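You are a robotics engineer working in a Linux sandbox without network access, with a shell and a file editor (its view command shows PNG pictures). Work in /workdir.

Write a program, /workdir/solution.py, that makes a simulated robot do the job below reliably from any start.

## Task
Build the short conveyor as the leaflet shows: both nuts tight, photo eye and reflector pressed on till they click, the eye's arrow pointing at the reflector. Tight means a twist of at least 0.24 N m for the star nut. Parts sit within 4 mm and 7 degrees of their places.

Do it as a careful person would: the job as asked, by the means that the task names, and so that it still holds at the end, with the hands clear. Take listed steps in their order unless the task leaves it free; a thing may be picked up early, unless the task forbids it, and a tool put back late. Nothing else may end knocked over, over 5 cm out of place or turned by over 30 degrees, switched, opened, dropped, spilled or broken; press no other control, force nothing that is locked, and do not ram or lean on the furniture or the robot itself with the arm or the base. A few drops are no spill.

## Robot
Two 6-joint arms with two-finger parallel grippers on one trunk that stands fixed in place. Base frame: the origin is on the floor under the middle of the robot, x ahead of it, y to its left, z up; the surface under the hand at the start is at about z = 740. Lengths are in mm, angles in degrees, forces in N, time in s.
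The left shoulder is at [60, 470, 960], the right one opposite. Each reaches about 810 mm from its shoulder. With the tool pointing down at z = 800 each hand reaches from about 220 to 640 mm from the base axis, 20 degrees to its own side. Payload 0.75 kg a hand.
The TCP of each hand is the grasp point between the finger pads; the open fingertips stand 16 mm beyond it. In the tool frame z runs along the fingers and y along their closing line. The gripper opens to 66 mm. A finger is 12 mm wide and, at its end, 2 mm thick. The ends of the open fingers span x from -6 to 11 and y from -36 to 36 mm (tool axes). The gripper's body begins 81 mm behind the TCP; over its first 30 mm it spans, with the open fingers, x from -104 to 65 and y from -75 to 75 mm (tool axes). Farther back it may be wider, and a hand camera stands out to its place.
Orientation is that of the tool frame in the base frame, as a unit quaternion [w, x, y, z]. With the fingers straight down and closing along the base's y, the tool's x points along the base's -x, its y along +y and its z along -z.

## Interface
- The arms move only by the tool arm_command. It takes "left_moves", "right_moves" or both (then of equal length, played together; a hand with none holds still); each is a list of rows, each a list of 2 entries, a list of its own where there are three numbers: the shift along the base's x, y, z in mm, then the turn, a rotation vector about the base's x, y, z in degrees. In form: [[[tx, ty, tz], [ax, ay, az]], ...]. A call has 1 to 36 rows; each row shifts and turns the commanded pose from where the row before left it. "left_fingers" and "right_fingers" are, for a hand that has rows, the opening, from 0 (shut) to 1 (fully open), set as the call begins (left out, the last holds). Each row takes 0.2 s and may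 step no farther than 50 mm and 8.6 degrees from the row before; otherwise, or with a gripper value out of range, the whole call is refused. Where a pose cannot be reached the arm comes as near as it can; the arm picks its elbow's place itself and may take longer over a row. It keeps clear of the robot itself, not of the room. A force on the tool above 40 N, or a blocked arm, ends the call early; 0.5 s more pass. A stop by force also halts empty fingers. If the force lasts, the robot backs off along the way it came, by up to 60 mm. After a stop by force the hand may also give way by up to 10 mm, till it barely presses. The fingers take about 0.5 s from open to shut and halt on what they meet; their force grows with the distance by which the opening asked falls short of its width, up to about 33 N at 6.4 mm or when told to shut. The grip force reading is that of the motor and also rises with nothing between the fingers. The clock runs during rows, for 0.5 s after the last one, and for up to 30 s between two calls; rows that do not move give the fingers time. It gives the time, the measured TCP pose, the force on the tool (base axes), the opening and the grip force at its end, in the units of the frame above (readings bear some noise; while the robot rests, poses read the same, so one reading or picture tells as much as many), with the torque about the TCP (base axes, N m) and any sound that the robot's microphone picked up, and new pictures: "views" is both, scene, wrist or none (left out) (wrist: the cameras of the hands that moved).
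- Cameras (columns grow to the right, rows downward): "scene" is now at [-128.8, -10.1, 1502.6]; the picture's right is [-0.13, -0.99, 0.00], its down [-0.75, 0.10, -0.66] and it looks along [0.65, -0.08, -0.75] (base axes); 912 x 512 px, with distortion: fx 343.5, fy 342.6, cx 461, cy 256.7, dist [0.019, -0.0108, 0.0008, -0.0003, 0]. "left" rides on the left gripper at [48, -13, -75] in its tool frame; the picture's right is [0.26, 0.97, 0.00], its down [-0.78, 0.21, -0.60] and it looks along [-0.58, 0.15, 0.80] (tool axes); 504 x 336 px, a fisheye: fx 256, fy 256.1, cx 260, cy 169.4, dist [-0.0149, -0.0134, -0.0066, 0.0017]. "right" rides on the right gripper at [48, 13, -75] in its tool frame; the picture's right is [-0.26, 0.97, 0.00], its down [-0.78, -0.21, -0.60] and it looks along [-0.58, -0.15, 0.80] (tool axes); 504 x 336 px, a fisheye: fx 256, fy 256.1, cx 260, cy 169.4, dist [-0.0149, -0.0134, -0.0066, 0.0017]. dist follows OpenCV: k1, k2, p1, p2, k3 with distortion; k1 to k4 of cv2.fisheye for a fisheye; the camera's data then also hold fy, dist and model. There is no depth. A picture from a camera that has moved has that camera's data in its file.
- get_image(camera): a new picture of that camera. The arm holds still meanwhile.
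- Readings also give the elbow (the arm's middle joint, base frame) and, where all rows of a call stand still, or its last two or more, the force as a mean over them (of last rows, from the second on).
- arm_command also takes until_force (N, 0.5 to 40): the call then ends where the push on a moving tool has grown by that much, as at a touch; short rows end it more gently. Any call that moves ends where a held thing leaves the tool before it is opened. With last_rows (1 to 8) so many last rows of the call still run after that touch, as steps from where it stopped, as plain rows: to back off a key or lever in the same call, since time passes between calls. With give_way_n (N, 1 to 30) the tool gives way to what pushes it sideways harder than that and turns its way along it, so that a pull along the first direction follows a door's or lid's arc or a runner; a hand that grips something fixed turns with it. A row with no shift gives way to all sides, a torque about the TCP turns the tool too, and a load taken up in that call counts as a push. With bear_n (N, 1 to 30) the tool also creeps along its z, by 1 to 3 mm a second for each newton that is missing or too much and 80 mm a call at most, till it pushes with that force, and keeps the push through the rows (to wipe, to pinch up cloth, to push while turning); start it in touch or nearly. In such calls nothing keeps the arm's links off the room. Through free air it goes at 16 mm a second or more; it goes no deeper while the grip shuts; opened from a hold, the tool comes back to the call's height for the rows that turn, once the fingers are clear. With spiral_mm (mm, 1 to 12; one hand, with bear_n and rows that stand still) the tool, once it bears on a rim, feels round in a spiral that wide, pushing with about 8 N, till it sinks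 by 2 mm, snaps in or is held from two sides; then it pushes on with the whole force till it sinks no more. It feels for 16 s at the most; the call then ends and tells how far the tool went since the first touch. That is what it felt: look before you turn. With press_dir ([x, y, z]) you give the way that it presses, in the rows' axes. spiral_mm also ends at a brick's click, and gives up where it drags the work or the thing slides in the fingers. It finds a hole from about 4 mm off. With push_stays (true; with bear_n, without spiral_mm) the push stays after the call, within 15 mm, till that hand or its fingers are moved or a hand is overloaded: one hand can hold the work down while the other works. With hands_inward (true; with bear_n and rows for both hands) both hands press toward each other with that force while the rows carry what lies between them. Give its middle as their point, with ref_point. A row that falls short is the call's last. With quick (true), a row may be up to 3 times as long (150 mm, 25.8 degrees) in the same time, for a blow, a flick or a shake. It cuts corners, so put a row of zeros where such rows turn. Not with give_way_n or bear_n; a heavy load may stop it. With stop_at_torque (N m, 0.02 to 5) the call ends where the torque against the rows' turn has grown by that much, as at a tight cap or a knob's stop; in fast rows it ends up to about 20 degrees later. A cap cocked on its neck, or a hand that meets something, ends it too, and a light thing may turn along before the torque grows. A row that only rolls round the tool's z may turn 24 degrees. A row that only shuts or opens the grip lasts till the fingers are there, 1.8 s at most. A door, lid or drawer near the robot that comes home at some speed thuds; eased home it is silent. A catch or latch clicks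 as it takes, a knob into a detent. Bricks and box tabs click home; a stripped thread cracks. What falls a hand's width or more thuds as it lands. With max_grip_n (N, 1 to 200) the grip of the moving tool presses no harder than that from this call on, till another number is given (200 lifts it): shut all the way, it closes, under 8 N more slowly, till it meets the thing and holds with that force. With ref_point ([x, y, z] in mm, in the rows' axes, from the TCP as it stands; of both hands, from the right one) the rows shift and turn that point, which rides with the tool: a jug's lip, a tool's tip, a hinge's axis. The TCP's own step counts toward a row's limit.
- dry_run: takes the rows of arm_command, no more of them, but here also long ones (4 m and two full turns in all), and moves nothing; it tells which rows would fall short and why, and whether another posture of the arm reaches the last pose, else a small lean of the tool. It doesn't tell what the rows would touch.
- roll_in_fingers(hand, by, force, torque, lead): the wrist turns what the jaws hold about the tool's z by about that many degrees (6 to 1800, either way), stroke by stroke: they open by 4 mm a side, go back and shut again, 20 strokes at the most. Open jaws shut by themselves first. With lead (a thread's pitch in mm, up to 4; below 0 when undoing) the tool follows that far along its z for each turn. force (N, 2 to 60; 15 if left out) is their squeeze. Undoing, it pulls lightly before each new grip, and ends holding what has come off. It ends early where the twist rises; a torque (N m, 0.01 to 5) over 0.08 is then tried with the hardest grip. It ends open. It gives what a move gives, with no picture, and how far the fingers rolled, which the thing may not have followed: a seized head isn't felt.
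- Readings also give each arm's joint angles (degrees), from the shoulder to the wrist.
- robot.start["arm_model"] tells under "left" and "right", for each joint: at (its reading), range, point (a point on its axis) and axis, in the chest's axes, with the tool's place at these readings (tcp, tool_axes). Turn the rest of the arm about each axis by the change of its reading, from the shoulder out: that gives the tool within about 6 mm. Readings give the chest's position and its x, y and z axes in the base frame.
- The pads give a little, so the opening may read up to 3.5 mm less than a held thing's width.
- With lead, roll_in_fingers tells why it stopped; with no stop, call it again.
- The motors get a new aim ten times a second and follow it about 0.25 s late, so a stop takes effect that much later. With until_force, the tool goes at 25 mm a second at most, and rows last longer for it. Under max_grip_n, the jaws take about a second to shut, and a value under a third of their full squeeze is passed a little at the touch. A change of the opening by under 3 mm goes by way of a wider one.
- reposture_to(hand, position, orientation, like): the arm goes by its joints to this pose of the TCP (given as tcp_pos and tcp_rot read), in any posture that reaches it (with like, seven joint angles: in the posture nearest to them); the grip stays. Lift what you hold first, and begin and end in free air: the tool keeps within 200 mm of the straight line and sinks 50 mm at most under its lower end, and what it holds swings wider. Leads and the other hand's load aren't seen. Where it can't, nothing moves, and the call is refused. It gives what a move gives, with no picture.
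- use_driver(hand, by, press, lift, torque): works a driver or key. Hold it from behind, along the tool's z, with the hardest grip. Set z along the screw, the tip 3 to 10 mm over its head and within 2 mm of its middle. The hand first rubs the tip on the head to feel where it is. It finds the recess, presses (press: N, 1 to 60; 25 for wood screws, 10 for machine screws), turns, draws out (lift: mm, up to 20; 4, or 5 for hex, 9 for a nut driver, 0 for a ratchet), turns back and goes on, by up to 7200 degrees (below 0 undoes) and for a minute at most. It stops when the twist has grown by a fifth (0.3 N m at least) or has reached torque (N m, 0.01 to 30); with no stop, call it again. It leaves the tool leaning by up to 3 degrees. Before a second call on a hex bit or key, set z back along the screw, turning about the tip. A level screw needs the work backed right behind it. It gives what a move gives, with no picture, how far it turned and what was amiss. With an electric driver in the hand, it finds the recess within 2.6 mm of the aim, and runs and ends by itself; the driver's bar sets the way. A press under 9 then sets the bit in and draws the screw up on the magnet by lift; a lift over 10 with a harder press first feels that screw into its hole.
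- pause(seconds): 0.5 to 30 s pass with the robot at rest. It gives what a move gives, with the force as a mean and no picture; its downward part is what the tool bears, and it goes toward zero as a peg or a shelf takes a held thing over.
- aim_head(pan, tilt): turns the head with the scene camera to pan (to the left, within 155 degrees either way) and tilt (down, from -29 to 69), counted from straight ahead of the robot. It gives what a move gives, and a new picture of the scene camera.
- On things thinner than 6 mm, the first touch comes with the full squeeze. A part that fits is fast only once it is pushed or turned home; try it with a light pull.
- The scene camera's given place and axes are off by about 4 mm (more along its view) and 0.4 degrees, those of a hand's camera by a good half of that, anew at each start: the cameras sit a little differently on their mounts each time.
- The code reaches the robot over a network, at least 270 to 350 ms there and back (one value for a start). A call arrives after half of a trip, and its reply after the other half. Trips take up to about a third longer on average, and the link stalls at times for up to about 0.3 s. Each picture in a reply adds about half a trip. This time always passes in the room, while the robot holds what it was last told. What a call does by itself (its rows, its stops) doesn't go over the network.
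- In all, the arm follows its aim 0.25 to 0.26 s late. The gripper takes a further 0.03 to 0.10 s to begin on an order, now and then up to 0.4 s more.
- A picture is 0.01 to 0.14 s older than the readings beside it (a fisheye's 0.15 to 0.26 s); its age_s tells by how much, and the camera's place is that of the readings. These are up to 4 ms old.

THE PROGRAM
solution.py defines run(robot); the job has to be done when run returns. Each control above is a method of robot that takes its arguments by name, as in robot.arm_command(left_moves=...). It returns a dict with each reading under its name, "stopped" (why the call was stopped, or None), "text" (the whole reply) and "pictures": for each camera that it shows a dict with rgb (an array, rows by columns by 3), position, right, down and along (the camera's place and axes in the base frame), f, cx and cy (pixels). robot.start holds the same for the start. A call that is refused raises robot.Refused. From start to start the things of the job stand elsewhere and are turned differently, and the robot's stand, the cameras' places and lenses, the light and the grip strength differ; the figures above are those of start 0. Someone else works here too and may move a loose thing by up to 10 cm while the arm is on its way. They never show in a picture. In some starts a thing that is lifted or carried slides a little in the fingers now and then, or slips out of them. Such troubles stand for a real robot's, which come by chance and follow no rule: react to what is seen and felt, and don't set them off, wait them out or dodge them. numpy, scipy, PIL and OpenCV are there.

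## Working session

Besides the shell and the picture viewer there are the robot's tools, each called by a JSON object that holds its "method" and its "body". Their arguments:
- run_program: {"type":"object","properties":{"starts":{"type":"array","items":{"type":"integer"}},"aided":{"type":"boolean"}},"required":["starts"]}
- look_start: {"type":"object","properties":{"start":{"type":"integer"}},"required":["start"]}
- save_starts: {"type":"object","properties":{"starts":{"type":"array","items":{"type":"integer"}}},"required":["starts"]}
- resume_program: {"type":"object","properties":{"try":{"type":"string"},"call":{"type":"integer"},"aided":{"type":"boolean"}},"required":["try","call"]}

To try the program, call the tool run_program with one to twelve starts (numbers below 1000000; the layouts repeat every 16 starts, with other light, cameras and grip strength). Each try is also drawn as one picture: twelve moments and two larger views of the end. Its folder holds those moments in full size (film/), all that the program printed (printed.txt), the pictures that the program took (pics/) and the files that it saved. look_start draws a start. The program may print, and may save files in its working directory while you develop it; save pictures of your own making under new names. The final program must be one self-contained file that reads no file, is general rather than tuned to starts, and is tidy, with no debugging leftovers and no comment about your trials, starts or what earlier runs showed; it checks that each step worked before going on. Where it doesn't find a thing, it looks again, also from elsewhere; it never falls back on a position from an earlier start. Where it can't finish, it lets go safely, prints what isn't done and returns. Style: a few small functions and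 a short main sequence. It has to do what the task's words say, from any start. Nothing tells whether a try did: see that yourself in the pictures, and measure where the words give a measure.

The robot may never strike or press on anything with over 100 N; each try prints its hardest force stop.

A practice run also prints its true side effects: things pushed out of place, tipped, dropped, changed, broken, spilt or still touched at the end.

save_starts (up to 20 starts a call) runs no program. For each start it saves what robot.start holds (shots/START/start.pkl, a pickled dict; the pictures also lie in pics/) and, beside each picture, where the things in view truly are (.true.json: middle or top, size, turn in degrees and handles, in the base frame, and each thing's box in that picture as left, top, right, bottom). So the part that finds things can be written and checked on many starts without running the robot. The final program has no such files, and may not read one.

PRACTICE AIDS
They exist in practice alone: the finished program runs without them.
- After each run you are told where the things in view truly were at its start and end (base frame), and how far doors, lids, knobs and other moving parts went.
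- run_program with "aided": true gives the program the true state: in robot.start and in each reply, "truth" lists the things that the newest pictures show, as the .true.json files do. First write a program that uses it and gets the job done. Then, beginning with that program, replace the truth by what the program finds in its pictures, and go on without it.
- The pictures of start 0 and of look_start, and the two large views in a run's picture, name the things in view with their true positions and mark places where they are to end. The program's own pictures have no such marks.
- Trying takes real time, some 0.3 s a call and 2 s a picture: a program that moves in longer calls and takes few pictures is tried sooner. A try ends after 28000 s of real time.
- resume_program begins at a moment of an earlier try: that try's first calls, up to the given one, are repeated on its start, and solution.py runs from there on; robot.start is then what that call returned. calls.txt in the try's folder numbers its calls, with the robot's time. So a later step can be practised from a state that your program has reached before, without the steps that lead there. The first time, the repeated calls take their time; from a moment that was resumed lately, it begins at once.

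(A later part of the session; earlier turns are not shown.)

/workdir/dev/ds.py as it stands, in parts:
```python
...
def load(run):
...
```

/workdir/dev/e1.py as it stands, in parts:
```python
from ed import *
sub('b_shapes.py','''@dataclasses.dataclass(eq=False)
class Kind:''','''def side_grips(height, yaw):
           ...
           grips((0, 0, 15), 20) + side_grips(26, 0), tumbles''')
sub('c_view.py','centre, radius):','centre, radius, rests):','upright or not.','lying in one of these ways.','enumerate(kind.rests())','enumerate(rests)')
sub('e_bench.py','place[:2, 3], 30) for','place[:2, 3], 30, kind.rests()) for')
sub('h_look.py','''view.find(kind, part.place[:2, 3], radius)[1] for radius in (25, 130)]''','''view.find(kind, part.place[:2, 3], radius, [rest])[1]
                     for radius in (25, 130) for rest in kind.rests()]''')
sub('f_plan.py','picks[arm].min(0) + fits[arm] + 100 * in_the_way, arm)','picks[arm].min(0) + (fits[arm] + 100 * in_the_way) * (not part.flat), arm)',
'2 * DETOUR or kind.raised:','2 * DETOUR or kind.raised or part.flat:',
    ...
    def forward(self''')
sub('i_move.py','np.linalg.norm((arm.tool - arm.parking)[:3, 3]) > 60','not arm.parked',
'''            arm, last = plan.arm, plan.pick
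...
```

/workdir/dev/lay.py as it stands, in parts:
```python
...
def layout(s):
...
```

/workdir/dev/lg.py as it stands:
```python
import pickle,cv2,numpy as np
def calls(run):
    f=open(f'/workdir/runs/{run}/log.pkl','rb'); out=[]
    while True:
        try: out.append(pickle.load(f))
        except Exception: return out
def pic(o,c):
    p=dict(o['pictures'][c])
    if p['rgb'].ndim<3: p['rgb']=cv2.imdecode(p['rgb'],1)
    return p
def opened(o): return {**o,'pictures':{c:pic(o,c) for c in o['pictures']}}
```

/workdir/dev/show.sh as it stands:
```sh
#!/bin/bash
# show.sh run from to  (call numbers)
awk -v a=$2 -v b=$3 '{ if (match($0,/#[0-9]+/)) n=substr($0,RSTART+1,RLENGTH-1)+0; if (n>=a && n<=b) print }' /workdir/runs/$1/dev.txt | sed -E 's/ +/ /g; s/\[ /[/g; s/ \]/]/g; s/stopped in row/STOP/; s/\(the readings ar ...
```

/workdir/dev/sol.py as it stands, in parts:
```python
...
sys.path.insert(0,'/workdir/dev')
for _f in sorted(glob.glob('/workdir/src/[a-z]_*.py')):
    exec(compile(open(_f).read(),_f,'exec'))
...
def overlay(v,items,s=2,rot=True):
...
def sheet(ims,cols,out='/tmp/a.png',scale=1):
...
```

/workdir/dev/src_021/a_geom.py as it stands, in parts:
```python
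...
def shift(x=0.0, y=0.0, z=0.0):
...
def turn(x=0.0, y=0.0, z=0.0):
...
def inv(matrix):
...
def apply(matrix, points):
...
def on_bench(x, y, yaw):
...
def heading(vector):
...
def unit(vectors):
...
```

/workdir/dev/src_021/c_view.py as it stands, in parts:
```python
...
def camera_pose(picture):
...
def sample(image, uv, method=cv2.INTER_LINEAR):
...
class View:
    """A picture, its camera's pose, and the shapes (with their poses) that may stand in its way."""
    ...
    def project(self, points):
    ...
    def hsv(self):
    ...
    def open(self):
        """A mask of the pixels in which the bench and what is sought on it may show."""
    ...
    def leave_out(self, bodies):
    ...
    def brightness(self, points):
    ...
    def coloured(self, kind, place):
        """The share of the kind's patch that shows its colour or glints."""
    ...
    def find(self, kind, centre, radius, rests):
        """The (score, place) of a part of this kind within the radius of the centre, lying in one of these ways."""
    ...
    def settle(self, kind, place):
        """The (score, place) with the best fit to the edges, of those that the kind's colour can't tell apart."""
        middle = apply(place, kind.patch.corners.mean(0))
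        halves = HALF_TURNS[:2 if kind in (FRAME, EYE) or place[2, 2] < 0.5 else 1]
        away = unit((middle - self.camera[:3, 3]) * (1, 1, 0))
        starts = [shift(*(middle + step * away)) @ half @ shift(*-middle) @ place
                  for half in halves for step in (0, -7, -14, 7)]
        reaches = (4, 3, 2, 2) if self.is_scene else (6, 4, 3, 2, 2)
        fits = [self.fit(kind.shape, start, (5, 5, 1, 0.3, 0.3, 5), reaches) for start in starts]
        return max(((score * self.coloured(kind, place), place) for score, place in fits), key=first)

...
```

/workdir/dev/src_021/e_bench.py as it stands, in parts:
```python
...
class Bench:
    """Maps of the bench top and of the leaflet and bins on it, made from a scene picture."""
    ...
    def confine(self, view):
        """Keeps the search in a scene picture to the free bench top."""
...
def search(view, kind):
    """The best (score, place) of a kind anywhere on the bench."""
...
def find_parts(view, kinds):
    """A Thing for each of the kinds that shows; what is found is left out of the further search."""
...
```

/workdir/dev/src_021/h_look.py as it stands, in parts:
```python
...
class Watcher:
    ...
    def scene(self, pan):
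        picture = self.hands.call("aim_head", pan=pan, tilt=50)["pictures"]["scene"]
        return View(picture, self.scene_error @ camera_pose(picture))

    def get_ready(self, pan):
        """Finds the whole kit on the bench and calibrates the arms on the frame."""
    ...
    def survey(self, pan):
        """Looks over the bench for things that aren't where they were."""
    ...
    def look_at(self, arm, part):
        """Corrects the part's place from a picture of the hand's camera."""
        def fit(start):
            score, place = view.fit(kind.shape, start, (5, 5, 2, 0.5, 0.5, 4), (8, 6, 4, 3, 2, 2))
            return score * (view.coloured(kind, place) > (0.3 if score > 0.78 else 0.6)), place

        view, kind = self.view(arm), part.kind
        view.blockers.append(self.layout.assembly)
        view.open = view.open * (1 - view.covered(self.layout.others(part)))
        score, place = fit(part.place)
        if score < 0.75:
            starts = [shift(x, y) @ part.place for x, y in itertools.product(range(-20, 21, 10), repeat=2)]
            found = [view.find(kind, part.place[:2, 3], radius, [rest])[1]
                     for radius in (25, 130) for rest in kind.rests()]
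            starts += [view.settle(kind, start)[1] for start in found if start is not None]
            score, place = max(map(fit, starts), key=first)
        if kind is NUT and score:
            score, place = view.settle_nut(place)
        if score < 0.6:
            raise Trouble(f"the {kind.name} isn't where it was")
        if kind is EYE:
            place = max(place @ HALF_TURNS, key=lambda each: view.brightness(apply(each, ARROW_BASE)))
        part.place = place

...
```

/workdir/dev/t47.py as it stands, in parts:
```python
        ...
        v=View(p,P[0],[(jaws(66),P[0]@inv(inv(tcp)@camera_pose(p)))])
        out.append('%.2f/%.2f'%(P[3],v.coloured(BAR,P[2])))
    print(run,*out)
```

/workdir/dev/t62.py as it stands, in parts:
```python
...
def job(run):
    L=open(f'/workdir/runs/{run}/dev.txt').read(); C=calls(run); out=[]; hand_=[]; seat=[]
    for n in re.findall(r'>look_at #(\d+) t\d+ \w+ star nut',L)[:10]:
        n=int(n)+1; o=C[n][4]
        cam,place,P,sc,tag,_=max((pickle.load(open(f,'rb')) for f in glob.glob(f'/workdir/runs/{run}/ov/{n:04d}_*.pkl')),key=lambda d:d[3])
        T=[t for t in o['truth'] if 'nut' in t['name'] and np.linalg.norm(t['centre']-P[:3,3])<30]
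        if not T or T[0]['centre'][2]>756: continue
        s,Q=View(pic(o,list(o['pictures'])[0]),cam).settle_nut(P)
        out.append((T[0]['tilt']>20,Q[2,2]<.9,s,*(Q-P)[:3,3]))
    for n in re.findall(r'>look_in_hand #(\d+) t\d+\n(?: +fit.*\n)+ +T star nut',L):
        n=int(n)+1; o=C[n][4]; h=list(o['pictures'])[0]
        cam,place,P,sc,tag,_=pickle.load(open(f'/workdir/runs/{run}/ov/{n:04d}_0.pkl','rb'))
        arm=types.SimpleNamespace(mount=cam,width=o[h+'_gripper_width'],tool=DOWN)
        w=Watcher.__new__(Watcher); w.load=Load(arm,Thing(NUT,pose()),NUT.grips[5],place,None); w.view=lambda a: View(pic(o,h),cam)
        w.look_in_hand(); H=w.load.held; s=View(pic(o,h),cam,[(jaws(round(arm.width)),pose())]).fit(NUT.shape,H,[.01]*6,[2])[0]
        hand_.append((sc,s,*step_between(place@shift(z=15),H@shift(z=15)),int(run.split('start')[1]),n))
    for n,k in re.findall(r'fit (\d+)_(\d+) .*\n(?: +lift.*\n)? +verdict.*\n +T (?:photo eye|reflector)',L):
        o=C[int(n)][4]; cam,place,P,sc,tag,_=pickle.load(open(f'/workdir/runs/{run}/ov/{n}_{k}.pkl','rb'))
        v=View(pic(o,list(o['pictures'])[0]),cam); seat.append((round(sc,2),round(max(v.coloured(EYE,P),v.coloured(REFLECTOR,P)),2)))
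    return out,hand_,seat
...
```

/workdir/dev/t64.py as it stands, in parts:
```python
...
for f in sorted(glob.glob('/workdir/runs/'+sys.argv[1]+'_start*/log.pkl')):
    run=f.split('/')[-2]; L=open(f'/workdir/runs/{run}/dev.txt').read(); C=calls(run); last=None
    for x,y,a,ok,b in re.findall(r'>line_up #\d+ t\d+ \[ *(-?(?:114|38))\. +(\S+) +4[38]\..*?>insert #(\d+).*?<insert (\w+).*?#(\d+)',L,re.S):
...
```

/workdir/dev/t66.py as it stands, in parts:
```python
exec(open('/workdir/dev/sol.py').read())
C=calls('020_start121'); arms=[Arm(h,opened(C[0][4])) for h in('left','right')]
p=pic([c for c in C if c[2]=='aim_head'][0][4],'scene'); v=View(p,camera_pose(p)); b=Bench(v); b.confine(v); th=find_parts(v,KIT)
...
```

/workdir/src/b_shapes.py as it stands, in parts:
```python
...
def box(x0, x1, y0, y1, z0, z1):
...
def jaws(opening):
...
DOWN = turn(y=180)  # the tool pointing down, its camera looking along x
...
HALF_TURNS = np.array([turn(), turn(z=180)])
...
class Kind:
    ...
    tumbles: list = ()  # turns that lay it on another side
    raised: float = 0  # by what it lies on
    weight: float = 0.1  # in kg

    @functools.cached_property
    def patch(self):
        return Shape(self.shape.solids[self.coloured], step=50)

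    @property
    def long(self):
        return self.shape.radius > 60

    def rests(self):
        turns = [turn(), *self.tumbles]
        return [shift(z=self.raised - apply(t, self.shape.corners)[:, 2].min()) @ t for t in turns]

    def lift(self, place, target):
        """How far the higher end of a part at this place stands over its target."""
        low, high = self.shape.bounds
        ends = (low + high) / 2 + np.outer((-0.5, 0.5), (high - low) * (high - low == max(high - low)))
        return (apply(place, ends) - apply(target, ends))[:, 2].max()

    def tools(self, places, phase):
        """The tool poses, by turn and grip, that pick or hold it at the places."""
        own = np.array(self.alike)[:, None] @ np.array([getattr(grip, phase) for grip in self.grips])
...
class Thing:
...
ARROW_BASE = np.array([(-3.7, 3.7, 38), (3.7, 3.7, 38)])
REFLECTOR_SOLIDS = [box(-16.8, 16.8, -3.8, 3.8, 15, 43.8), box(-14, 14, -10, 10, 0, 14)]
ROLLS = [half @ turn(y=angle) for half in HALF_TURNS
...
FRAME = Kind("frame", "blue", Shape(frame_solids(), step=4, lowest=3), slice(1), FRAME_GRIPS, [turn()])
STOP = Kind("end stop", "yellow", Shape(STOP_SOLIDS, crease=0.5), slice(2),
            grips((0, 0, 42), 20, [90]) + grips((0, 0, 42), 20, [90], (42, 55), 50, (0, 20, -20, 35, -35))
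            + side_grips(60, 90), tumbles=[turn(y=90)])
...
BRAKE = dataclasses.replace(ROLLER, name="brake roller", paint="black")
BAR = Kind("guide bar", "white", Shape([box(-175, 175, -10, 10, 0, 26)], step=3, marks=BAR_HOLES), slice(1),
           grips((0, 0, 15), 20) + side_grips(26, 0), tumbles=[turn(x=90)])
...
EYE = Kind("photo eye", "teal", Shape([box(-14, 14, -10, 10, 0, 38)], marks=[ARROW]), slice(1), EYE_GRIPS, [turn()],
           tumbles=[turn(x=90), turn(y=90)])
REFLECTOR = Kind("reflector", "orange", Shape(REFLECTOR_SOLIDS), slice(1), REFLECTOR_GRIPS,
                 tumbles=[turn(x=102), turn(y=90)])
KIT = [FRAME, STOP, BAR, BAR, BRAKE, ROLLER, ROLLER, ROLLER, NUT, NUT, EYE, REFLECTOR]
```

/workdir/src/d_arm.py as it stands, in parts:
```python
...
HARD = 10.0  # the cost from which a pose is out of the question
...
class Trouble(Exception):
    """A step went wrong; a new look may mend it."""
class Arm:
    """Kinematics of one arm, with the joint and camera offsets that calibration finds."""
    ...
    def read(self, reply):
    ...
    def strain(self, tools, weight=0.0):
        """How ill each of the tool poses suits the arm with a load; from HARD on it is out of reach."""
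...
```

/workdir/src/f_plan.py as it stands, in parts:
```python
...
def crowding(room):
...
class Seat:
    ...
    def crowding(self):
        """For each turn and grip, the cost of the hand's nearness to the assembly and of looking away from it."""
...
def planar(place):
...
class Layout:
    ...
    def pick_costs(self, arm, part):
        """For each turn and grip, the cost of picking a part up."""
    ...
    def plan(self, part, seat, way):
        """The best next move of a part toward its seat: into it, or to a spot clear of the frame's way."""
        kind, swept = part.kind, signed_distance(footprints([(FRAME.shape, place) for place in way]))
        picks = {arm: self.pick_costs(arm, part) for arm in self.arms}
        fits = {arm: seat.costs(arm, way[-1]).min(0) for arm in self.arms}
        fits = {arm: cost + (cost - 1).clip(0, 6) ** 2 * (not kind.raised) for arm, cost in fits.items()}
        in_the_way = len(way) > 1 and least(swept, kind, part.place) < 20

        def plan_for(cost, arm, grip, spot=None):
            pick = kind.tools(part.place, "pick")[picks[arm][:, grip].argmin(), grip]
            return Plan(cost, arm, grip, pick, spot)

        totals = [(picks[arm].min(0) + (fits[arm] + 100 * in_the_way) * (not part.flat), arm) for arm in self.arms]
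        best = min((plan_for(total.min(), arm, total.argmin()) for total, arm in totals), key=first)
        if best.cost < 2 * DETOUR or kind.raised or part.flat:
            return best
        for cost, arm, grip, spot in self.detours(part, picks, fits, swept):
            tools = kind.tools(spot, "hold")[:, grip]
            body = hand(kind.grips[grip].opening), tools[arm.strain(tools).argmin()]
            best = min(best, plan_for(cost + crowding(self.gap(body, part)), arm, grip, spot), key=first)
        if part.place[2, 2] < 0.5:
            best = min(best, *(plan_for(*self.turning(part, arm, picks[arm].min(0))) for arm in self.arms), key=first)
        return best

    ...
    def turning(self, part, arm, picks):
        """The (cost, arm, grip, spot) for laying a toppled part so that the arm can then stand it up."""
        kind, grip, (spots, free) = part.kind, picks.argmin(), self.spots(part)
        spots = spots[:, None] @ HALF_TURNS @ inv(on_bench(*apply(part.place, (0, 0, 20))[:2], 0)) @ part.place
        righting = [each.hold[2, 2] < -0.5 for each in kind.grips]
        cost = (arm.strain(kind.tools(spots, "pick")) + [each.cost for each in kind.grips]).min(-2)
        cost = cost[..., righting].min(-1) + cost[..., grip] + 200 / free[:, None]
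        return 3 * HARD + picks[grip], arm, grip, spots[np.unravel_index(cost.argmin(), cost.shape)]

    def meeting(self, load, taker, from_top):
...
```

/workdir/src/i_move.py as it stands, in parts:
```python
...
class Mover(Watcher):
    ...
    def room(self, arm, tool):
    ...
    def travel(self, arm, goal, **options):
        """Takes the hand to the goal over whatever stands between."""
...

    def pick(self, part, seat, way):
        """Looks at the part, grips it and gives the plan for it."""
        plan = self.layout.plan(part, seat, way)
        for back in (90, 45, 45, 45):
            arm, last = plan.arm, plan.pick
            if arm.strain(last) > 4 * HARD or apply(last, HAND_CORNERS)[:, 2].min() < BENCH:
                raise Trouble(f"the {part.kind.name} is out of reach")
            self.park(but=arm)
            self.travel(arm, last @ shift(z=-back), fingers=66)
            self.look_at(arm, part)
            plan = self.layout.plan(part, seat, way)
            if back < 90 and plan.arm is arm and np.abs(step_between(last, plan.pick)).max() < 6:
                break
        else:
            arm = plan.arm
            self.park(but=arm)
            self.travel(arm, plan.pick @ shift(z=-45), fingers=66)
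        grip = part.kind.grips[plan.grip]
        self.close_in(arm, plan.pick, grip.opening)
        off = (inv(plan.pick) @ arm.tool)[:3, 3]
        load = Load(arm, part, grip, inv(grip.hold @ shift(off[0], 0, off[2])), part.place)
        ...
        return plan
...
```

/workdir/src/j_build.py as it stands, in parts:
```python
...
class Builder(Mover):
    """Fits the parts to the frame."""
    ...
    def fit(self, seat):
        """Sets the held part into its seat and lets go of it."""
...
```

```bash
cd /workdir && cat > dev/t67.py <<'EOF'
exec(open('/workdir/dev/sol.py').read())
import re
D=[]
for run in ['022_start160','022_start161','022_start163','022_start166','021_start140','021_start141','021_start142','020_start121']:
    C=calls(run); txt=open(f'runs/{run}/dev.txt').read()
    for m in re.finditer(r'>look_at #(\d+) t\d+ (\w+) (photo eye|reflector)',txt):
        n=int(m[1])+1; h=m[2]; o=C[n][4]
        cam,place,P,sc,tag,_=pickle.load(open(f'runs/{run}/ov/{n:04d}_0.pkl','rb'))
        T=[t for t in o.get('truth') or [] if t['name']==m[3]]
        if not T: print(run,n,'unseen'); continue
        arm=Arm(h,opened(C[0][4])); tool=cam@inv(arm.mount)
        D.append(dict(run=run,n=n,name=m[3],pic=pic(o,h),cam=cam,tool=tool,prior=place,t=T[0]))
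pickle.dump(D,open('/tmp/small.pkl','wb'))
L=[d for d in D if d['t']['tilt']>20]; print(len(D),len(L)); ims=[]
for i,d in enumerate(L):
    v=View(d['pic'],d['cam']); u=v.project(np.array([d['t']['centre']]))[0].round().astype(int)
    im=np.pad(d['pic']['rgb'][:,:,::-1],((80,80),(80,80),(0,0)))[u[1]+10:u[1]+150,u[0]+10:u[0]+150][::-1,::-1].copy()
    cv2.putText(im,f"{i} {d['run'][-3:]} {d['n']}",(2,12),0,.4,(255,255,255)); ims.append(im)
sheet(ims,9)
EOF
python3 dev/t67.py
```

```text
021_start140 167 unseen
021_start140 169 unseen
021_start140 187 unseen
021_start140 189 unseen
96 63Traceback (most recent call last):
  File "/workdir/dev/t67.py", line 18, in <module>
    cv2.putText(im,f"{i} {d['run'][-3:]} {d['n']}",(2,12),0,.4,(255,255,255)); ims.append(im)
    ~~~~~~~~~~~^^^^^^^^^^^^^^^^^^^^^^^^^^^^^^^^^^^^^^^^^^^^^^^^^^^^^^^^^^^^^^
cv2.error: OpenCV(4.12.0) :-1: error: (-5:Bad argument) in function 'putText'
> Overload resolution failed:
>  - Layout of the output array img is incompatible with cv::Mat
>  - Expected Ptr<cv::UMat> for argument 'img'
```

View /tmp/a.png

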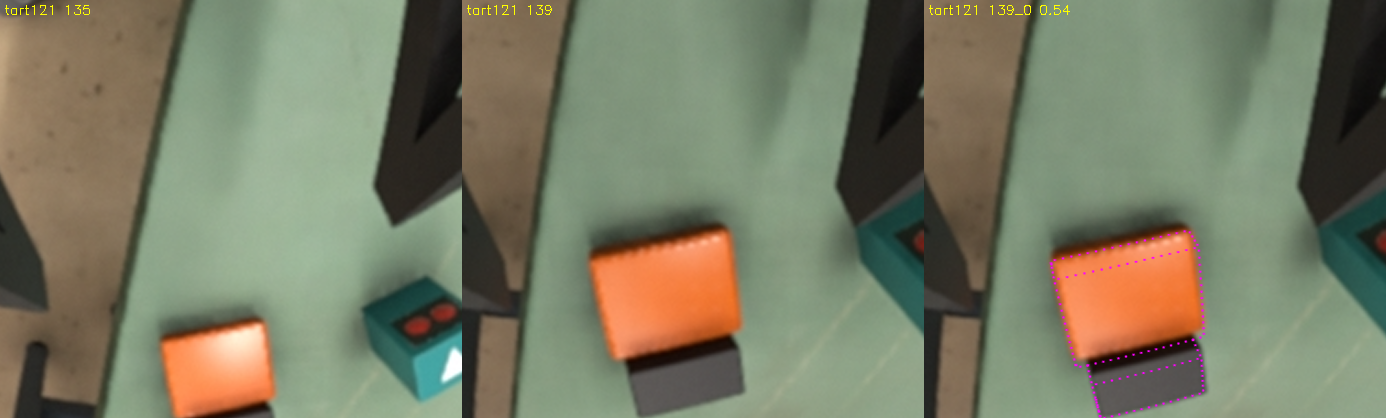

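```bash
cd /workdir && sed -i 's/\[0\].round().astype(int)$/[0].round().astype(int).clip(0,(503,335))/; s/sheet(ims,9)/sheet(ims,11)/' dev/t67.py && python3 dev/t67.py | tail -1
```

```text
96 63
```

View /tmp/a.png

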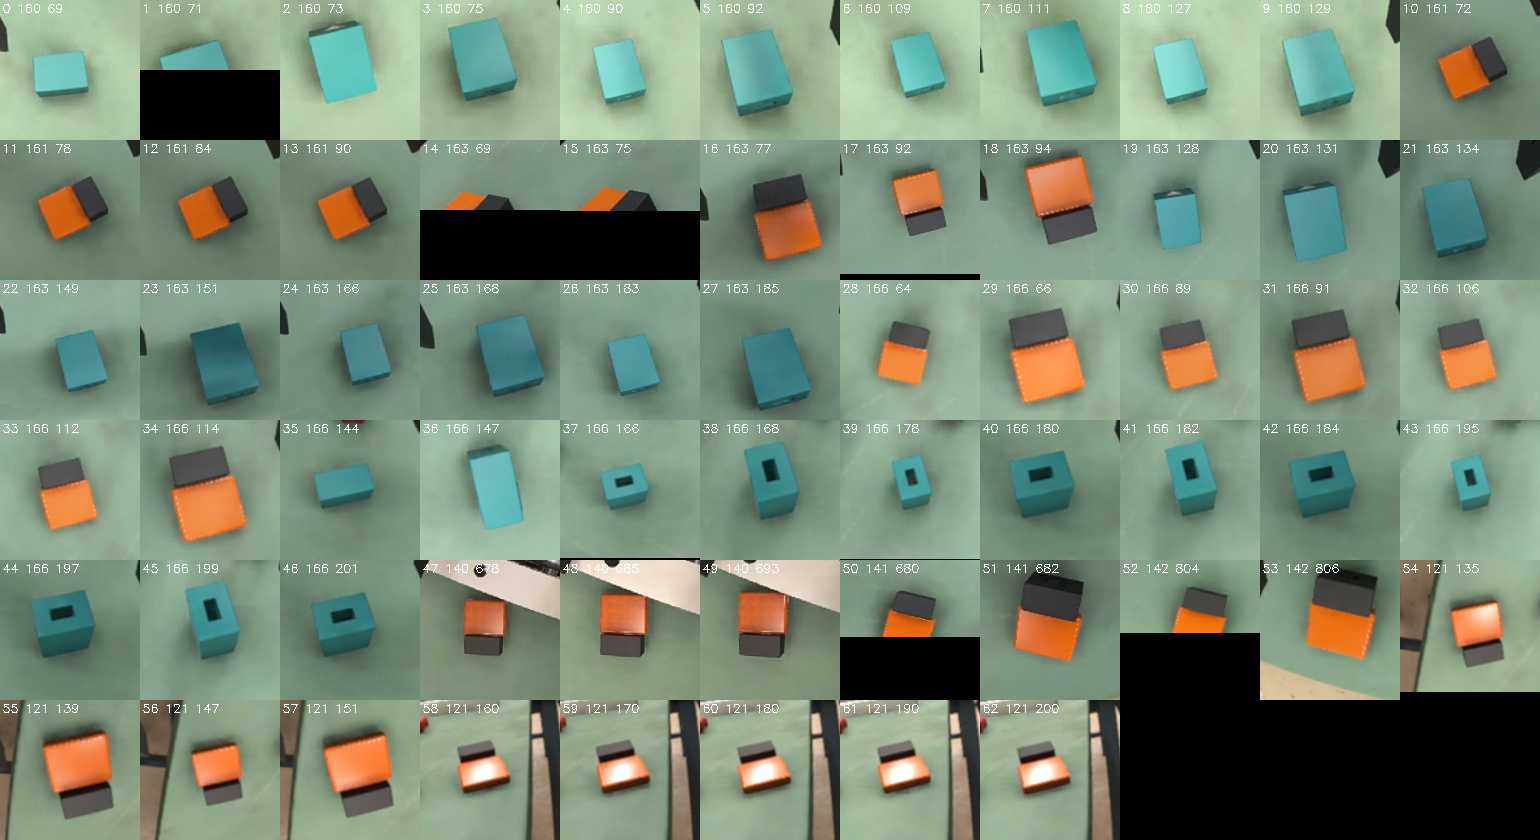

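```bash
cd /workdir && cat > dev/t68.py <<'EOF'
exec(open('/workdir/dev/sol.py').read())
D=pickle.load(open('/tmp/small.pkl','rb')); L=[d for d in D if d['t']['tilt']>20]+[d for d in D if d['t']['tilt']<=20][::3]; ims=[]
for i,d in enumerate(L):
    if d['t']['tilt']>170 and i>38 or i in(1,5,6,7,8,12,13,14,15,24,25,26,59,60,61,62,48,49): continue
    kind=EYE if 'eye' in d['name'] else REFLECTOR; v=View(d['pic'],d['cam'],[(jaws(66),d['tool'])]); c=np.array(d['t']['centre']); res=[]
    for r in kind.rests():
        P=v.find(kind,c[:2],40,[r])[1]; m=apply(P,kind.patch.corners.mean(0))
        res.append(max((v.fit(kind.shape,shift(*m)@turn(z=y)@shift(*-m)@P,(5,5,2,.5,.5,8),(8,6,4,3,2,2)) for y in range(0,360,15)),key=first))
    sc,P=max(res,key=first); s=''
    if kind is EYE:
        e=apply(inv(P),v.camera[:3,3]); z=38*(e[2]>19); g=np.degrees(np.arcsin((abs(e[2]-19)-19)/np.linalg.norm(e-(0,0,z))))
        col=lambda pts: sample(v.rgb,v.project(apply(P,pts))[None])[0].mean(0)
        s='graze %.0f mid/rim'%g+str(col(box(-2,2,-1.5,1.5,z,z))/col(box(-10,10,-3,3,z,z)))
    print(i,d['name'][:3],d['t']['tilt'],['%.2f/%.2f'%(x[0],v.coloured(kind,x[1])) for x in res],(apply(P,(0,0,19 if kind is EYE else 22))-c).round(),s)
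    if kind is REFLECTOR:
        u=v.project(c[None])[0].round().astype(int).clip(0,(503,335))*2; ims.append(np.pad(overlay(v,[(kind.shape,P)],rot=False),((120,120),(120,120),(0,0)))[u[1]:u[1]+240,u[0]:u[0]+240][::-1,::-1])
sheet(ims[:24],6)
EOF
python3 dev/t68.py | tr -d "'"
```

```text
0 pho 90 [0.46/0.77, 0.75/0.89, 0.60/0.92] [ 8. -0. -1.] graze -2 mid/rim[0.96 1.   1.  ]
2 pho 90 [0.38/0.96, 0.93/0.92, 0.51/0.71] [ 7. -0. -1.] graze 10 mid/rim[2.28 1.58 1.64]
3 pho 90 [0.41/0.96, 0.90/0.95, 0.53/0.87] [ 7. -1. -1.] graze 14 mid/rim[0.83 0.82 0.85]
4 pho 90 [0.50/0.89, 0.83/0.91, 0.63/0.89] [ 8. -0. -0.] graze 11 mid/rim[1.19 1.1  1.14]
9 pho 90 [0.48/0.94, 0.82/0.94, 0.56/0.88] [ 6. -1. -1.] graze 15 mid/rim[1.15 0.97 1.01]
10 ref 102 [0.40/0.82, 0.57/0.92, 0.31/0.88] [ 1. -1. -0.] 
11 ref 102 [0.38/0.79, 0.53/0.94, 0.29/0.95] [ 2. -1. -0.] 
16 ref 102 [0.48/0.79, 0.77/0.95, 0.40/0.79] [-9. -5. -0.] 
17 ref 102 [0.49/0.78, 0.77/0.82, 0.44/0.91] [-10.  -2.  -0.] 
18 ref 102 [0.39/0.67, 0.79/0.70, 0.36/0.81] [-10.  -2.  -0.] 
19 pho 90 [0.57/0.96, 0.90/0.93, 0.60/0.86] [-6. -9. -0.] graze 14 mid/rim[3.57 1.89 1.89]
20 pho 90 [0.54/0.98, 0.94/0.96, 0.52/0.89] [-6. -9. -0.] graze 9 mid/rim[2.32 1.46 1.48]
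21 pho 90 [0.54/0.99, 0.81/0.96, 0.56/0.90] [-8. -8. -1.] graze 12 mid/rim[1.07 1.02 1.07]
22 pho 90 [0.57/0.98, 0.91/0.93, 0.57/0.89] [-11.  -6.  -1.] graze 8 mid/rim[0.88 0.9  0.92]
23 pho 90 [0.58/0.98, 0.86/0.95, 0.63/0.89] [-11.  -6.  -1.] graze 10 mid/rim[0.99 0.96 1.  ]
27 pho 90 [0.61/0.98, 0.84/0.96, 0.57/0.90] [-11.  -6.  -1.] graze 11 mid/rim[1.3  1.18 1.23]
28 ref 102 [0.43/0.77, 0.73/0.85, 0.35/0.63] [1. 5. 0.] 
29 ref 102 [0.43/0.71, 0.66/0.95, 0.38/0.82] [2. 5. 1.] 
30 ref 102 [0.48/0.78, 0.69/0.88, 0.33/0.84] [0. 5. 0.] 
31 ref 102 [0.40/0.82, 0.71/0.93, 0.47/0.81] [1. 5. 0.] 
32 ref 102 [0.47/0.87, 0.62/0.90, 0.30/0.92] [1. 5. 0.] 
33 ref 102 [0.49/0.79, 0.65/0.88, 0.37/0.82] [1. 4. 0.] 
34 ref 102 [0.42/0.75, 0.62/0.93, 0.33/0.84] [2. 4. 1.] 
35 pho 90 [0.39/0.85, 0.49/0.79, 0.95/0.95] [ 1.  5. -0.] graze -1 mid/rim[1.03 1.01 1.02]
36 pho 90 [0.53/0.90, 0.47/0.75, 0.88/0.94] [ 1.  3. -0.] graze 10 mid/rim[0.85 0.87 0.89]
37 pho 180 [0.87/0.93, 0.50/0.72, 0.51/0.77] [-0.  4. -0.] graze 73 mid/rim[0.2  0.28 0.27]
38 pho 180 [0.80/0.94, 0.60/0.78, 0.60/0.87] [-0.  3. -0.] graze 66 mid/rim[0.18 0.28 0.27]
47 ref 102 [0.44/0.73, 0.64/0.59, 0.43/0.61] [ 4. -0.  0.] 
50 ref 102 [0.56/0.93, 0.91/0.89, 0.56/0.96] [ 5. -2.  0.] 
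51 ref 102 [0.23/0.71, 0.83/0.75, 0.29/0.94] [ 5. -2. -0.] 
52 ref 102 [0.60/0.92, 0.94/0.97, 0.70/0.93] [-7. -6.  0.] 
53 ref 102 [0.34/0.78, 0.80/0.77, 0.34/0.58] [10. -5.  0.] 
54 ref 102 [0.42/0.62, 0.81/0.90, 0.40/0.64] [ 7. -3. -0.] 
55 ref 102 [0.33/0.65, 0.81/0.88, 0.35/0.79] [ 7. -2.  0.] 
56 ref 102 [0.43/0.69, 0.88/0.85, 0.37/0.81] [ 7. -3.  0.] 
57 ref 102 [0.34/0.62, 0.81/0.87, 0.36/0.79] [ 7. -2.  1.] 
58 ref 102 [0.20/0.33, 0.77/0.65, 0.28/0.29] [ 7. -3.  0.] 
63 ref 0 [0.83/0.69, 0.41/0.32, 0.53/0.80] [ 6.  0. -0.] 
64 ref 0 [0.90/0.88, 0.39/0.34, 0.53/0.91] [ 2. -2. -0.] 
65 pho 0 [0.93/0.85, 0.50/0.68, 0.61/0.77] [ 3. -2. -1.] graze 66 mid/rim[4.67 1.83 1.77]
66 pho 0 [0.97/0.82, 0.60/0.62, 0.70/0.67] [-6. -7. -0.] graze 74 mid/rim[3.43 1.7  1.64]
67 ref 0 [0.83/0.39, 0.32/0.14, 0.44/0.16] [1. 3. 0.] 
68 ref 0 [0.85/0.80, 0.40/0.49, 0.43/0.74] [ 6. -1. -0.] 
69 ref 0 [0.78/0.84, 0.24/0.39, 0.38/0.90] [-0. -0. -0.] 
70 pho 0 [0.80/0.74, 0.59/0.57, 0.49/0.67] [-0. -2. -0.] graze 72 mid/rim[3.46 1.71 1.64]
71 ref 0 [0.76/0.87, 0.33/0.62, 0.38/0.79] [ 5. -2. -1.] 
72 ref 0 [0.85/0.82, 0.33/0.36, 0.60/0.87] [ 4. -5. -0.] 
73 ref 0 [0.84/0.90, 0.31/0.67, 0.29/0.90] [10. -5. -1.] 
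```

View /tmp/a.png

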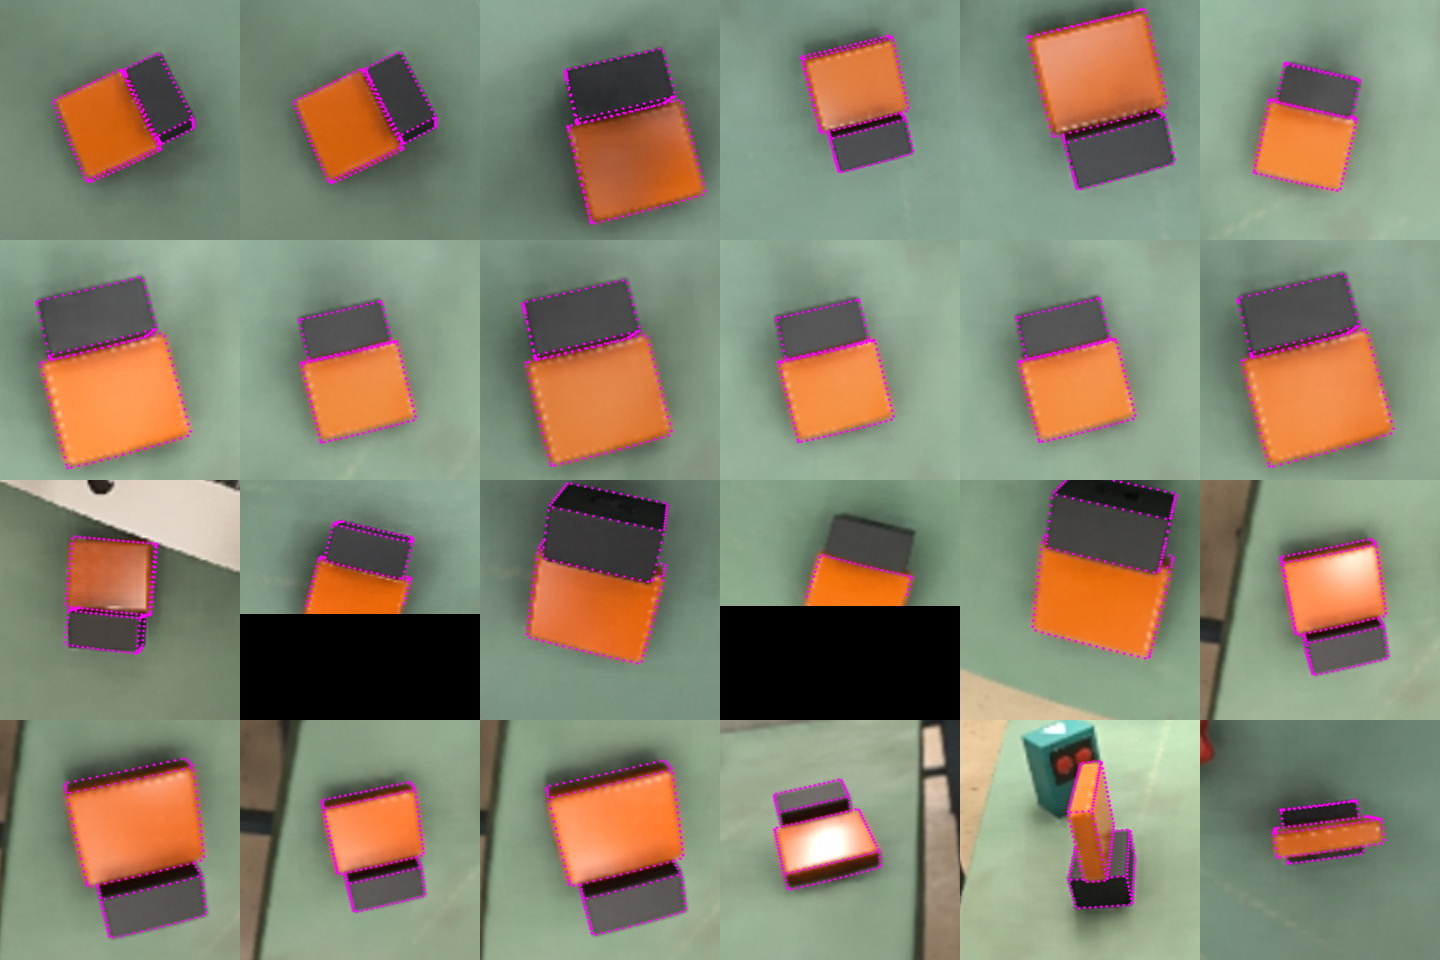

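```bash
cd /workdir && dev/show.sh 022_start166 62 118 140 | grep -E "<pick|>carry|>close_in|>put_down|!|>travel.*right" | head -24; dev/show.sh 022_start166 67 80 140 | grep -E "^ \. |~" | head -14
```

```text
>carry #62 t206 reflector[322.1 -297.9 740.1 55.9 0.] seat9 
 >travel #62 t206 right [350.1 -316.8 863.1 145.9 20.]
 >travel #64 t216 right [342.9 -320.1 804.7 119.5 8.]
 >close_in #66 t223 right [340.4 -314.5 760.4 119.2 8.] 50
 <pick plan(31.1 right g28 [340.4 -314.5 760.4 119.2 8.] [370.3 -430.4 -0.8])
 >put_down #73 t236 [370.3 -430.4 753. -0.8 78.]
 >travel #73 t236 right [370. -451.2 790.3 -90.8 8.]
 !put_down STOP 1 (right hand): the force on the tool passed its limit at 49 N 
 !carry STOP 1 (right hand): the force on the tool passed its limit at 49 N 
 >put_down #79 t250 [350.1 -331.9 753. -150.8 78.]
 >travel #79 t250 right [339.3 -313. 790. 119.2 8.]
>travel #85 t264 right [200. -564. 1050. 160. 0.]
>carry #87 t272 reflector[350.1 -331.9 753. -150.8 78.] seat9 
 >travel #87 t272 right [346.5 -325.4 849.6 119.2 8.]
 >travel #89 t282 right [342.3 -316.6 804.8 119.3 8.]
 >close_in #91 t288 right [339.4 -311.8 760.5 119.3 8.] 50
 <pick plan(31.1 right g28 [339.4 -311.8 760.5 119.3 8.] [354.6 -347.1 -150.7])
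 >put_down #95 t297 [354.6 -347.1 753. -150.7 78.]
 >travel #95 t297 right [344.7 -329.5 789.6 119.3 8.]
>travel #102 t307 right [200. -564. 1050. 160. 0.]
>carry #104 t315 reflector[354.6 -347.1 753. -150.7 78.] seat9 
 >travel #104 t315 right [351. -340.7 849.6 119.3 8.]
 !look_at the reflector isn't where it was
 !pick the reflector isn't where it was
 . #67 z48 err [-0. -0.2 -0.7 -0.2 0.1 -0.1] F [4. 1. 6.] w 49.9 Mz 0.06 
 . #68 z30 err [-1.1 0.4 0.1 -0.3 0.1 -0.2] F [4. -0. 6.] w 49.9 Mz 0.09 
 . #69 z20 err [-1.3 -0.7 0.4 0. 0.3 0.4] F [2. 1. 5.] w 49.9 Mz 0.09 
 . #70 z20 err [1. 0.7 -1.1 0.3 -0.5 0.4] F [-7. -5. 5.] w 49.9 Mz 0.04 
 . #71 z20 err [1.9 0. 1.9 0. -0.5 -0.3] F [-1. -1. -10.] w 49.9 Mz -0.08 
 . #72 z20 err [-0.5 0.7 -0.1 0. 0.1 0.1] F [-10. -5. 4.] w 49.9 Mz -0.03 
 . #74 z35 err [1.1 0.8 1. 0.1 -0.1 -0.1] F [-1. 0. -10.] w 32.7 Mz -0.07 
 . #75 z50 err [0.4 1.3 0.9 -0. -0.2 -0.5] F [-4. -0. -6.] w 32.7 Mz -0.12 
 . #77 z32 err [2.8 0.5 11.5 -0.3 -0.7 0.3] F [-4. 3. 36.] w 32.9 Mz -0.21 
 . #79 z94 err [-0.6 0.6 -1.3 -0.2 0.1 0.7] F [-2. 0. -10.] w 33.0 Mz 0.12 
 . #80 z50 err [-1. -0.1 -0.5 0.4 0.1 0.4] F [-8. -4. 4.] w 33.0 Mz 0.11 
```

```bash
cd /workdir && cat > /tmp/e.py <<'EOF'
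def sub(f,a,b):
    f='/workdir/src/'+f; s=open(f).read(); assert s.count(a)==1,(f,a,s.count(a)); open(f,'w').write(s.replace(a,b))
sub('f_plan.py','''        spots = spots[:, None] @ HALF_TURNS @ inv(on_bench(*apply(part.place, (0, 0, 20))[:2], 0)) @ part.place
        righting = [each.hold[2, 2] < -0.5 for each in kind.grips]
        cost = (arm.strain(kind.tools(spots, "pick")) + [each.cost for each in kind.grips]).min(-2)
        cost = cost[..., righting].min(-1) + cost[..., grip] + 200 / free[:, None]
        return 3 * HARD + picks[grip], arm, grip, spots[np.unravel_index(cost.argmin(), cost.shape)]
''','''        lying = inv(on_bench(*apply(part.place, (0, 0, 20))[:2], 0)) @ part.place
        spots = np.vstack([spots @ half @ lying for half in HALF_TURNS])
        righting = [each.hold[2, 2] < -0.5 for each in kind.grips]
        cost = (arm.strain(kind.tools(spots, "pick")) + [each.cost for each in kind.grips]).min(1)
        spots = spots[np.argsort(cost[:, righting].min(1) + cost[:, grip] + 200 / np.tile(free, 2))[:20]]
        spot = min(spots, key=lambda spot: self.pick_costs(arm, Thing(kind, spot))[:, righting].min())
        return 3 * HARD + picks[grip], arm, grip, spot
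''')
sub('c_view.py','''        middle = apply(place, kind.patch.corners.mean(0))
        halves = HALF_TURNS[:2 if kind in (FRAME, EYE) or place[2, 2] < 0.5 else 1]
        away = unit((middle - self.camera[:3, 3]) * (1, 1, 0))
        starts = [shift(*(middle + step * away)) @ half @ shift(*-middle) @ place
                  for half in halves for step in (0, -7, -14, 7)]
''','''        yaws = (0, 180) if kind in (FRAME, EYE) or place[2, 2] < 0.5 else [0]
        away = unit((place - self.camera)[:3, 3] * (1, 1, 0))
        starts = [shift(*step * away) @ kind.spun(place, yaw) for yaw in yaws for step in (0, -7, -14, 7)]
''')
sub('b_shapes.py','''    def lift(self, place, target):''','''    def spun(self, place, yaw):
        """The place turned about the upright through the middle of the coloured patch."""
        middle = apply(place, self.patch.corners.mean(0))
        return shift(*middle) @ turn(z=yaw) @ shift(*-middle) @ place

    def lift(self, place, target):''')
sub('b_shapes.py','''REFLECTOR_SOLIDS =''','''UPENDED = shift(z=38) @ turn(y=180)  # swaps the eye's top and foot
REFLECTOR_SOLIDS =''')
sub('b_shapes.py','''    @property
    def flat(self):
        """Whether it lies on its side in such a way that it takes two hands to stand it up."""
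        return self.kind in (STOP, BAR) and self.place[2, 2] < 0.5
''','''    @property
    def toppled(self):
        return self.place[2, 2] < 0.5

    @property
    def flat(self):
        """Whether it lies on its side in such a way that it takes two hands to stand it up."""
        return self.kind in (STOP, BAR) and self.toppled
''')
sub('f_plan.py','if part.place[2, 2] < 0.5:','if part.toppled:')
sub('h_look.py','''            starts += [view.settle(kind, start)[1] for start in found if start is not None]
''','''            for start in (start for start in found if start is not None):
                starts.append(view.settle(kind, start)[1])
                starts += [kind.spun(start, yaw) for yaw in range(0, 360, 15) if kind in (EYE, REFLECTOR)]
''')
sub('h_look.py','''        if score < 0.6:
            raise Trouble(f"the {kind.name} isn't where it was")
        if kind is EYE:
            place = max(place @ HALF_TURNS, key=lambda each: view.brightness(apply(each, ARROW_BASE)))
''','''        if score < (0.5 if kind is REFLECTOR and place[2, 2] < -0.1 else 0.6):
            raise Trouble(f"the {kind.name} isn't where it was")
        if kind is EYE:
            place = place @ UPENDED if place[:3, 2] @ part.place[:3, 2] < -0.5 else place
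            place = max(place @ HALF_TURNS, key=lambda each: view.brightness(apply(each, ARROW_BASE)))
''')
sub('i_move.py','''    def pick(self, part, seat, way):
        """Looks at the part, grips it and gives the plan for it."""
        plan = self.layout.plan(part, seat, way)
''','''    def find_top(self, arm, eye):
        """Looks at one end of the toppled eye, to tell the pale arrow from the dark socket."""
        ends = [eye.place, eye.place @ UPENDED]
        tools = [shift(*apply(end, (0, 0, 75)) + (0, 0, 55)) @ turn(z=heading(-end[:3, 2])) @ DOWN for end in ends]
        tool, end = min(zip(tools, ends), key=lambda pair: arm.strain(pair[0]) + crowding(self.room(arm, pair[0])))
        self.travel(arm, tool)
        view = self.view(arm)
        end = view.fit(EYE.shape, end, (5, 5, 2, 0.5, 0.5, 4), (8, 6, 4, 3, 2, 2))[1]
        middle, rim = (view.brightness(apply(end, box(-x, x, -1.5, 1.5, 38, 38))) for x in (1.5, 11))
        eye.place = end if middle > rim else end @ UPENDED

    def pick(self, part, seat, way):
        """Looks at the part, grips it and gives the plan for it."""
        plan, top_known = self.layout.plan(part, seat, way), part.kind is not EYE
''')
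sub('i_move.py','''            self.look_at(arm, part)
            plan = self''','''            self.look_at(arm, part)
            if part.toppled and not top_known:
                self.find_top(arm, part)
                top_known = True
            plan = self''')
EOF
python3 /tmp/e.py && cat > dev/t69.py <<'EOF'
exec(open('/workdir/dev/sol.py').read())
import re
for run,name,old in (('022_start166','guide bar',(314.7,13.5,89.8)),('022_start163','reflector',(352.2,-310.5,27.8)),('022_start160','photo eye',(306,-379,30))):
    C=calls(run); S=[c for c in C if c[2]=='aim_head']
    p=pic(S[0][4],'scene'); v=View(p,camera_pose(p)); b=Bench(v); b.confine(v); th=find_parts(v,KIT)
    t0=[t['centre'] for t in S[0][4]['truth'] if t['name']==name]
    c=[c for c in S if any(t['name']==name and min(np.linalg.norm(np.subtract(t['centre'],x)) for x in t0)>30 for t in c[4]['truth'])][0]
    p=pic(c[4],'scene'); v=View(p,camera_pose(p)); b.confine(v)
    part=min((t for t in th if t.kind.name==name),key=lambda t:np.linalg.norm(t.place[:2,3]-old[:2]))
    ev=lambda t:'edges %.2f col %.2f'%(v.fit(t.kind.shape,t.place,(3,3,1,.3,.3,3),(3,2,2))[0],v.coloured(t.kind,t.place))
    v.leave_out([th[0].body]); print(run,c[0],ev(part)); v.leave_out([t.body for t in th[1:] if t is not part])
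    sc,P=search(v,part.kind); print('  found %.2f'%sc,P is not None and (planar(P),ev(Thing(part.kind,P))),[t['centre'] for t in c[4]['truth'] if t['name']==name])
EOF
python3 dev/t69.py
```

```text
022_start166 45 edges 0.25 col 0.00
  found 0.83 (array([ 486.59, -444.41,    0.  ]), 'edges 0.46 col 0.87') [[273.0, -68.0, 753.0], [468.0, -455.0, 753.0]]
022_start163 67 edges 0.06 col 0.00
  found 0.00 False [[354.0, -371.0, 748.0]]
022_start160 67 edges 0.20 col 0.00
  found 0.74 (array([ 411.51, -575.51,  156.  ]), 'edges 0.44 col 0.71') [[426.0, -592.0, 750.0]]
```

```bash
cd /workdir && cat > dev/t70.py <<'EOF'
exec(open('/workdir/dev/sol.py').read())
class Fake:
    Refused=KeyError
    def __init__(s,C): s.C=C; s.start=opened(C[0][4]); s.n=0
    def __getattr__(s,name):
        def call(**k):
            s.n+=1; assert s.C[s.n][2]==name; return opened(s.C[s.n][4])
        return call
ims=[]
for run,n in (('022_start166',45),('022_start163',67)):
    F=Fake(calls(run)); w=Builder(F); w.get_ready(0); F.n=n-1; v=w.scene(0); F.n=n-1
    print([(p.kind.name,planar(p.place).round(),'%.2f'%v.coloured(p.kind,p.place),'%.2f'%v.fit(p.kind.shape,p.place,(3,3,1,.3,.3,3),(3,2,2))[0]) for p in w.layout.parts if p.kind in(BAR,REFLECTOR)])
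    if n==45: w.layout.parts[[i for i,p in enumerate(w.layout.parts) if p.kind is BAR and p.place[0,3]>300][0]].place=on_bench(314.7,13.5,89.8)
    w.survey(0); print([(p.kind.name,planar(p.place).round()) for p in w.layout.parts if p.kind in(BAR,REFLECTOR)])
    ims.append(overlay(v,[p.body for p in w.layout.parts if p.kind in (BAR,REFLECTOR)])[400:740,700:1400])
u=v.project(np.array([[354,-371,748.]]))[0].round().astype(int); print(v.hsv[u[1]-3:u[1]+4:2,u[0]-4:u[0]+7:2].reshape(-1,3)[::2].T)
sheet(ims,2)
EOF
python3 dev/t70.py
```

```text
[('guide bar', array([315.,  15.,  90.]), '0.00', '0.25'), ('guide bar', array([270., -64.,  91.]), '0.55', '0.93'), ('reflector', array([ 366., -344.,    1.]), '0.71', '0.85')]
[('guide bar', array([315.,  14.,  90.])), ('guide bar', array([270., -64.,  91.])), ('reflector', array([ 366., -344.,    1.]))]
[('guide bar', array([359.,   5.,  90.]), '0.48', '0.41'), ('guide bar', array([308., -46.,  93.]), '0.66', '0.49'), ('reflector', array([ 356., -312.,   21.]), '0.00', '0.06')]
[('guide bar', array([376.,  28.,  90.])), ('guide bar', array([308., -46.,  93.])), ('reflector', array([ 356., -312.,   21.]))]
[[39.55 21.46 21.64 33.98 22.04 21.44 30.39 21.82 23.63 28.52 21.89 24.48]
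 [ 0.36  0.5   0.49  0.44  0.5   0.44  0.47  0.47  0.42  0.51  0.46  0.41]
 [ 0.37  0.76  0.61  0.38  0.8   0.8   0.4   0.81  0.8   0.42  0.81  0.81]]
```

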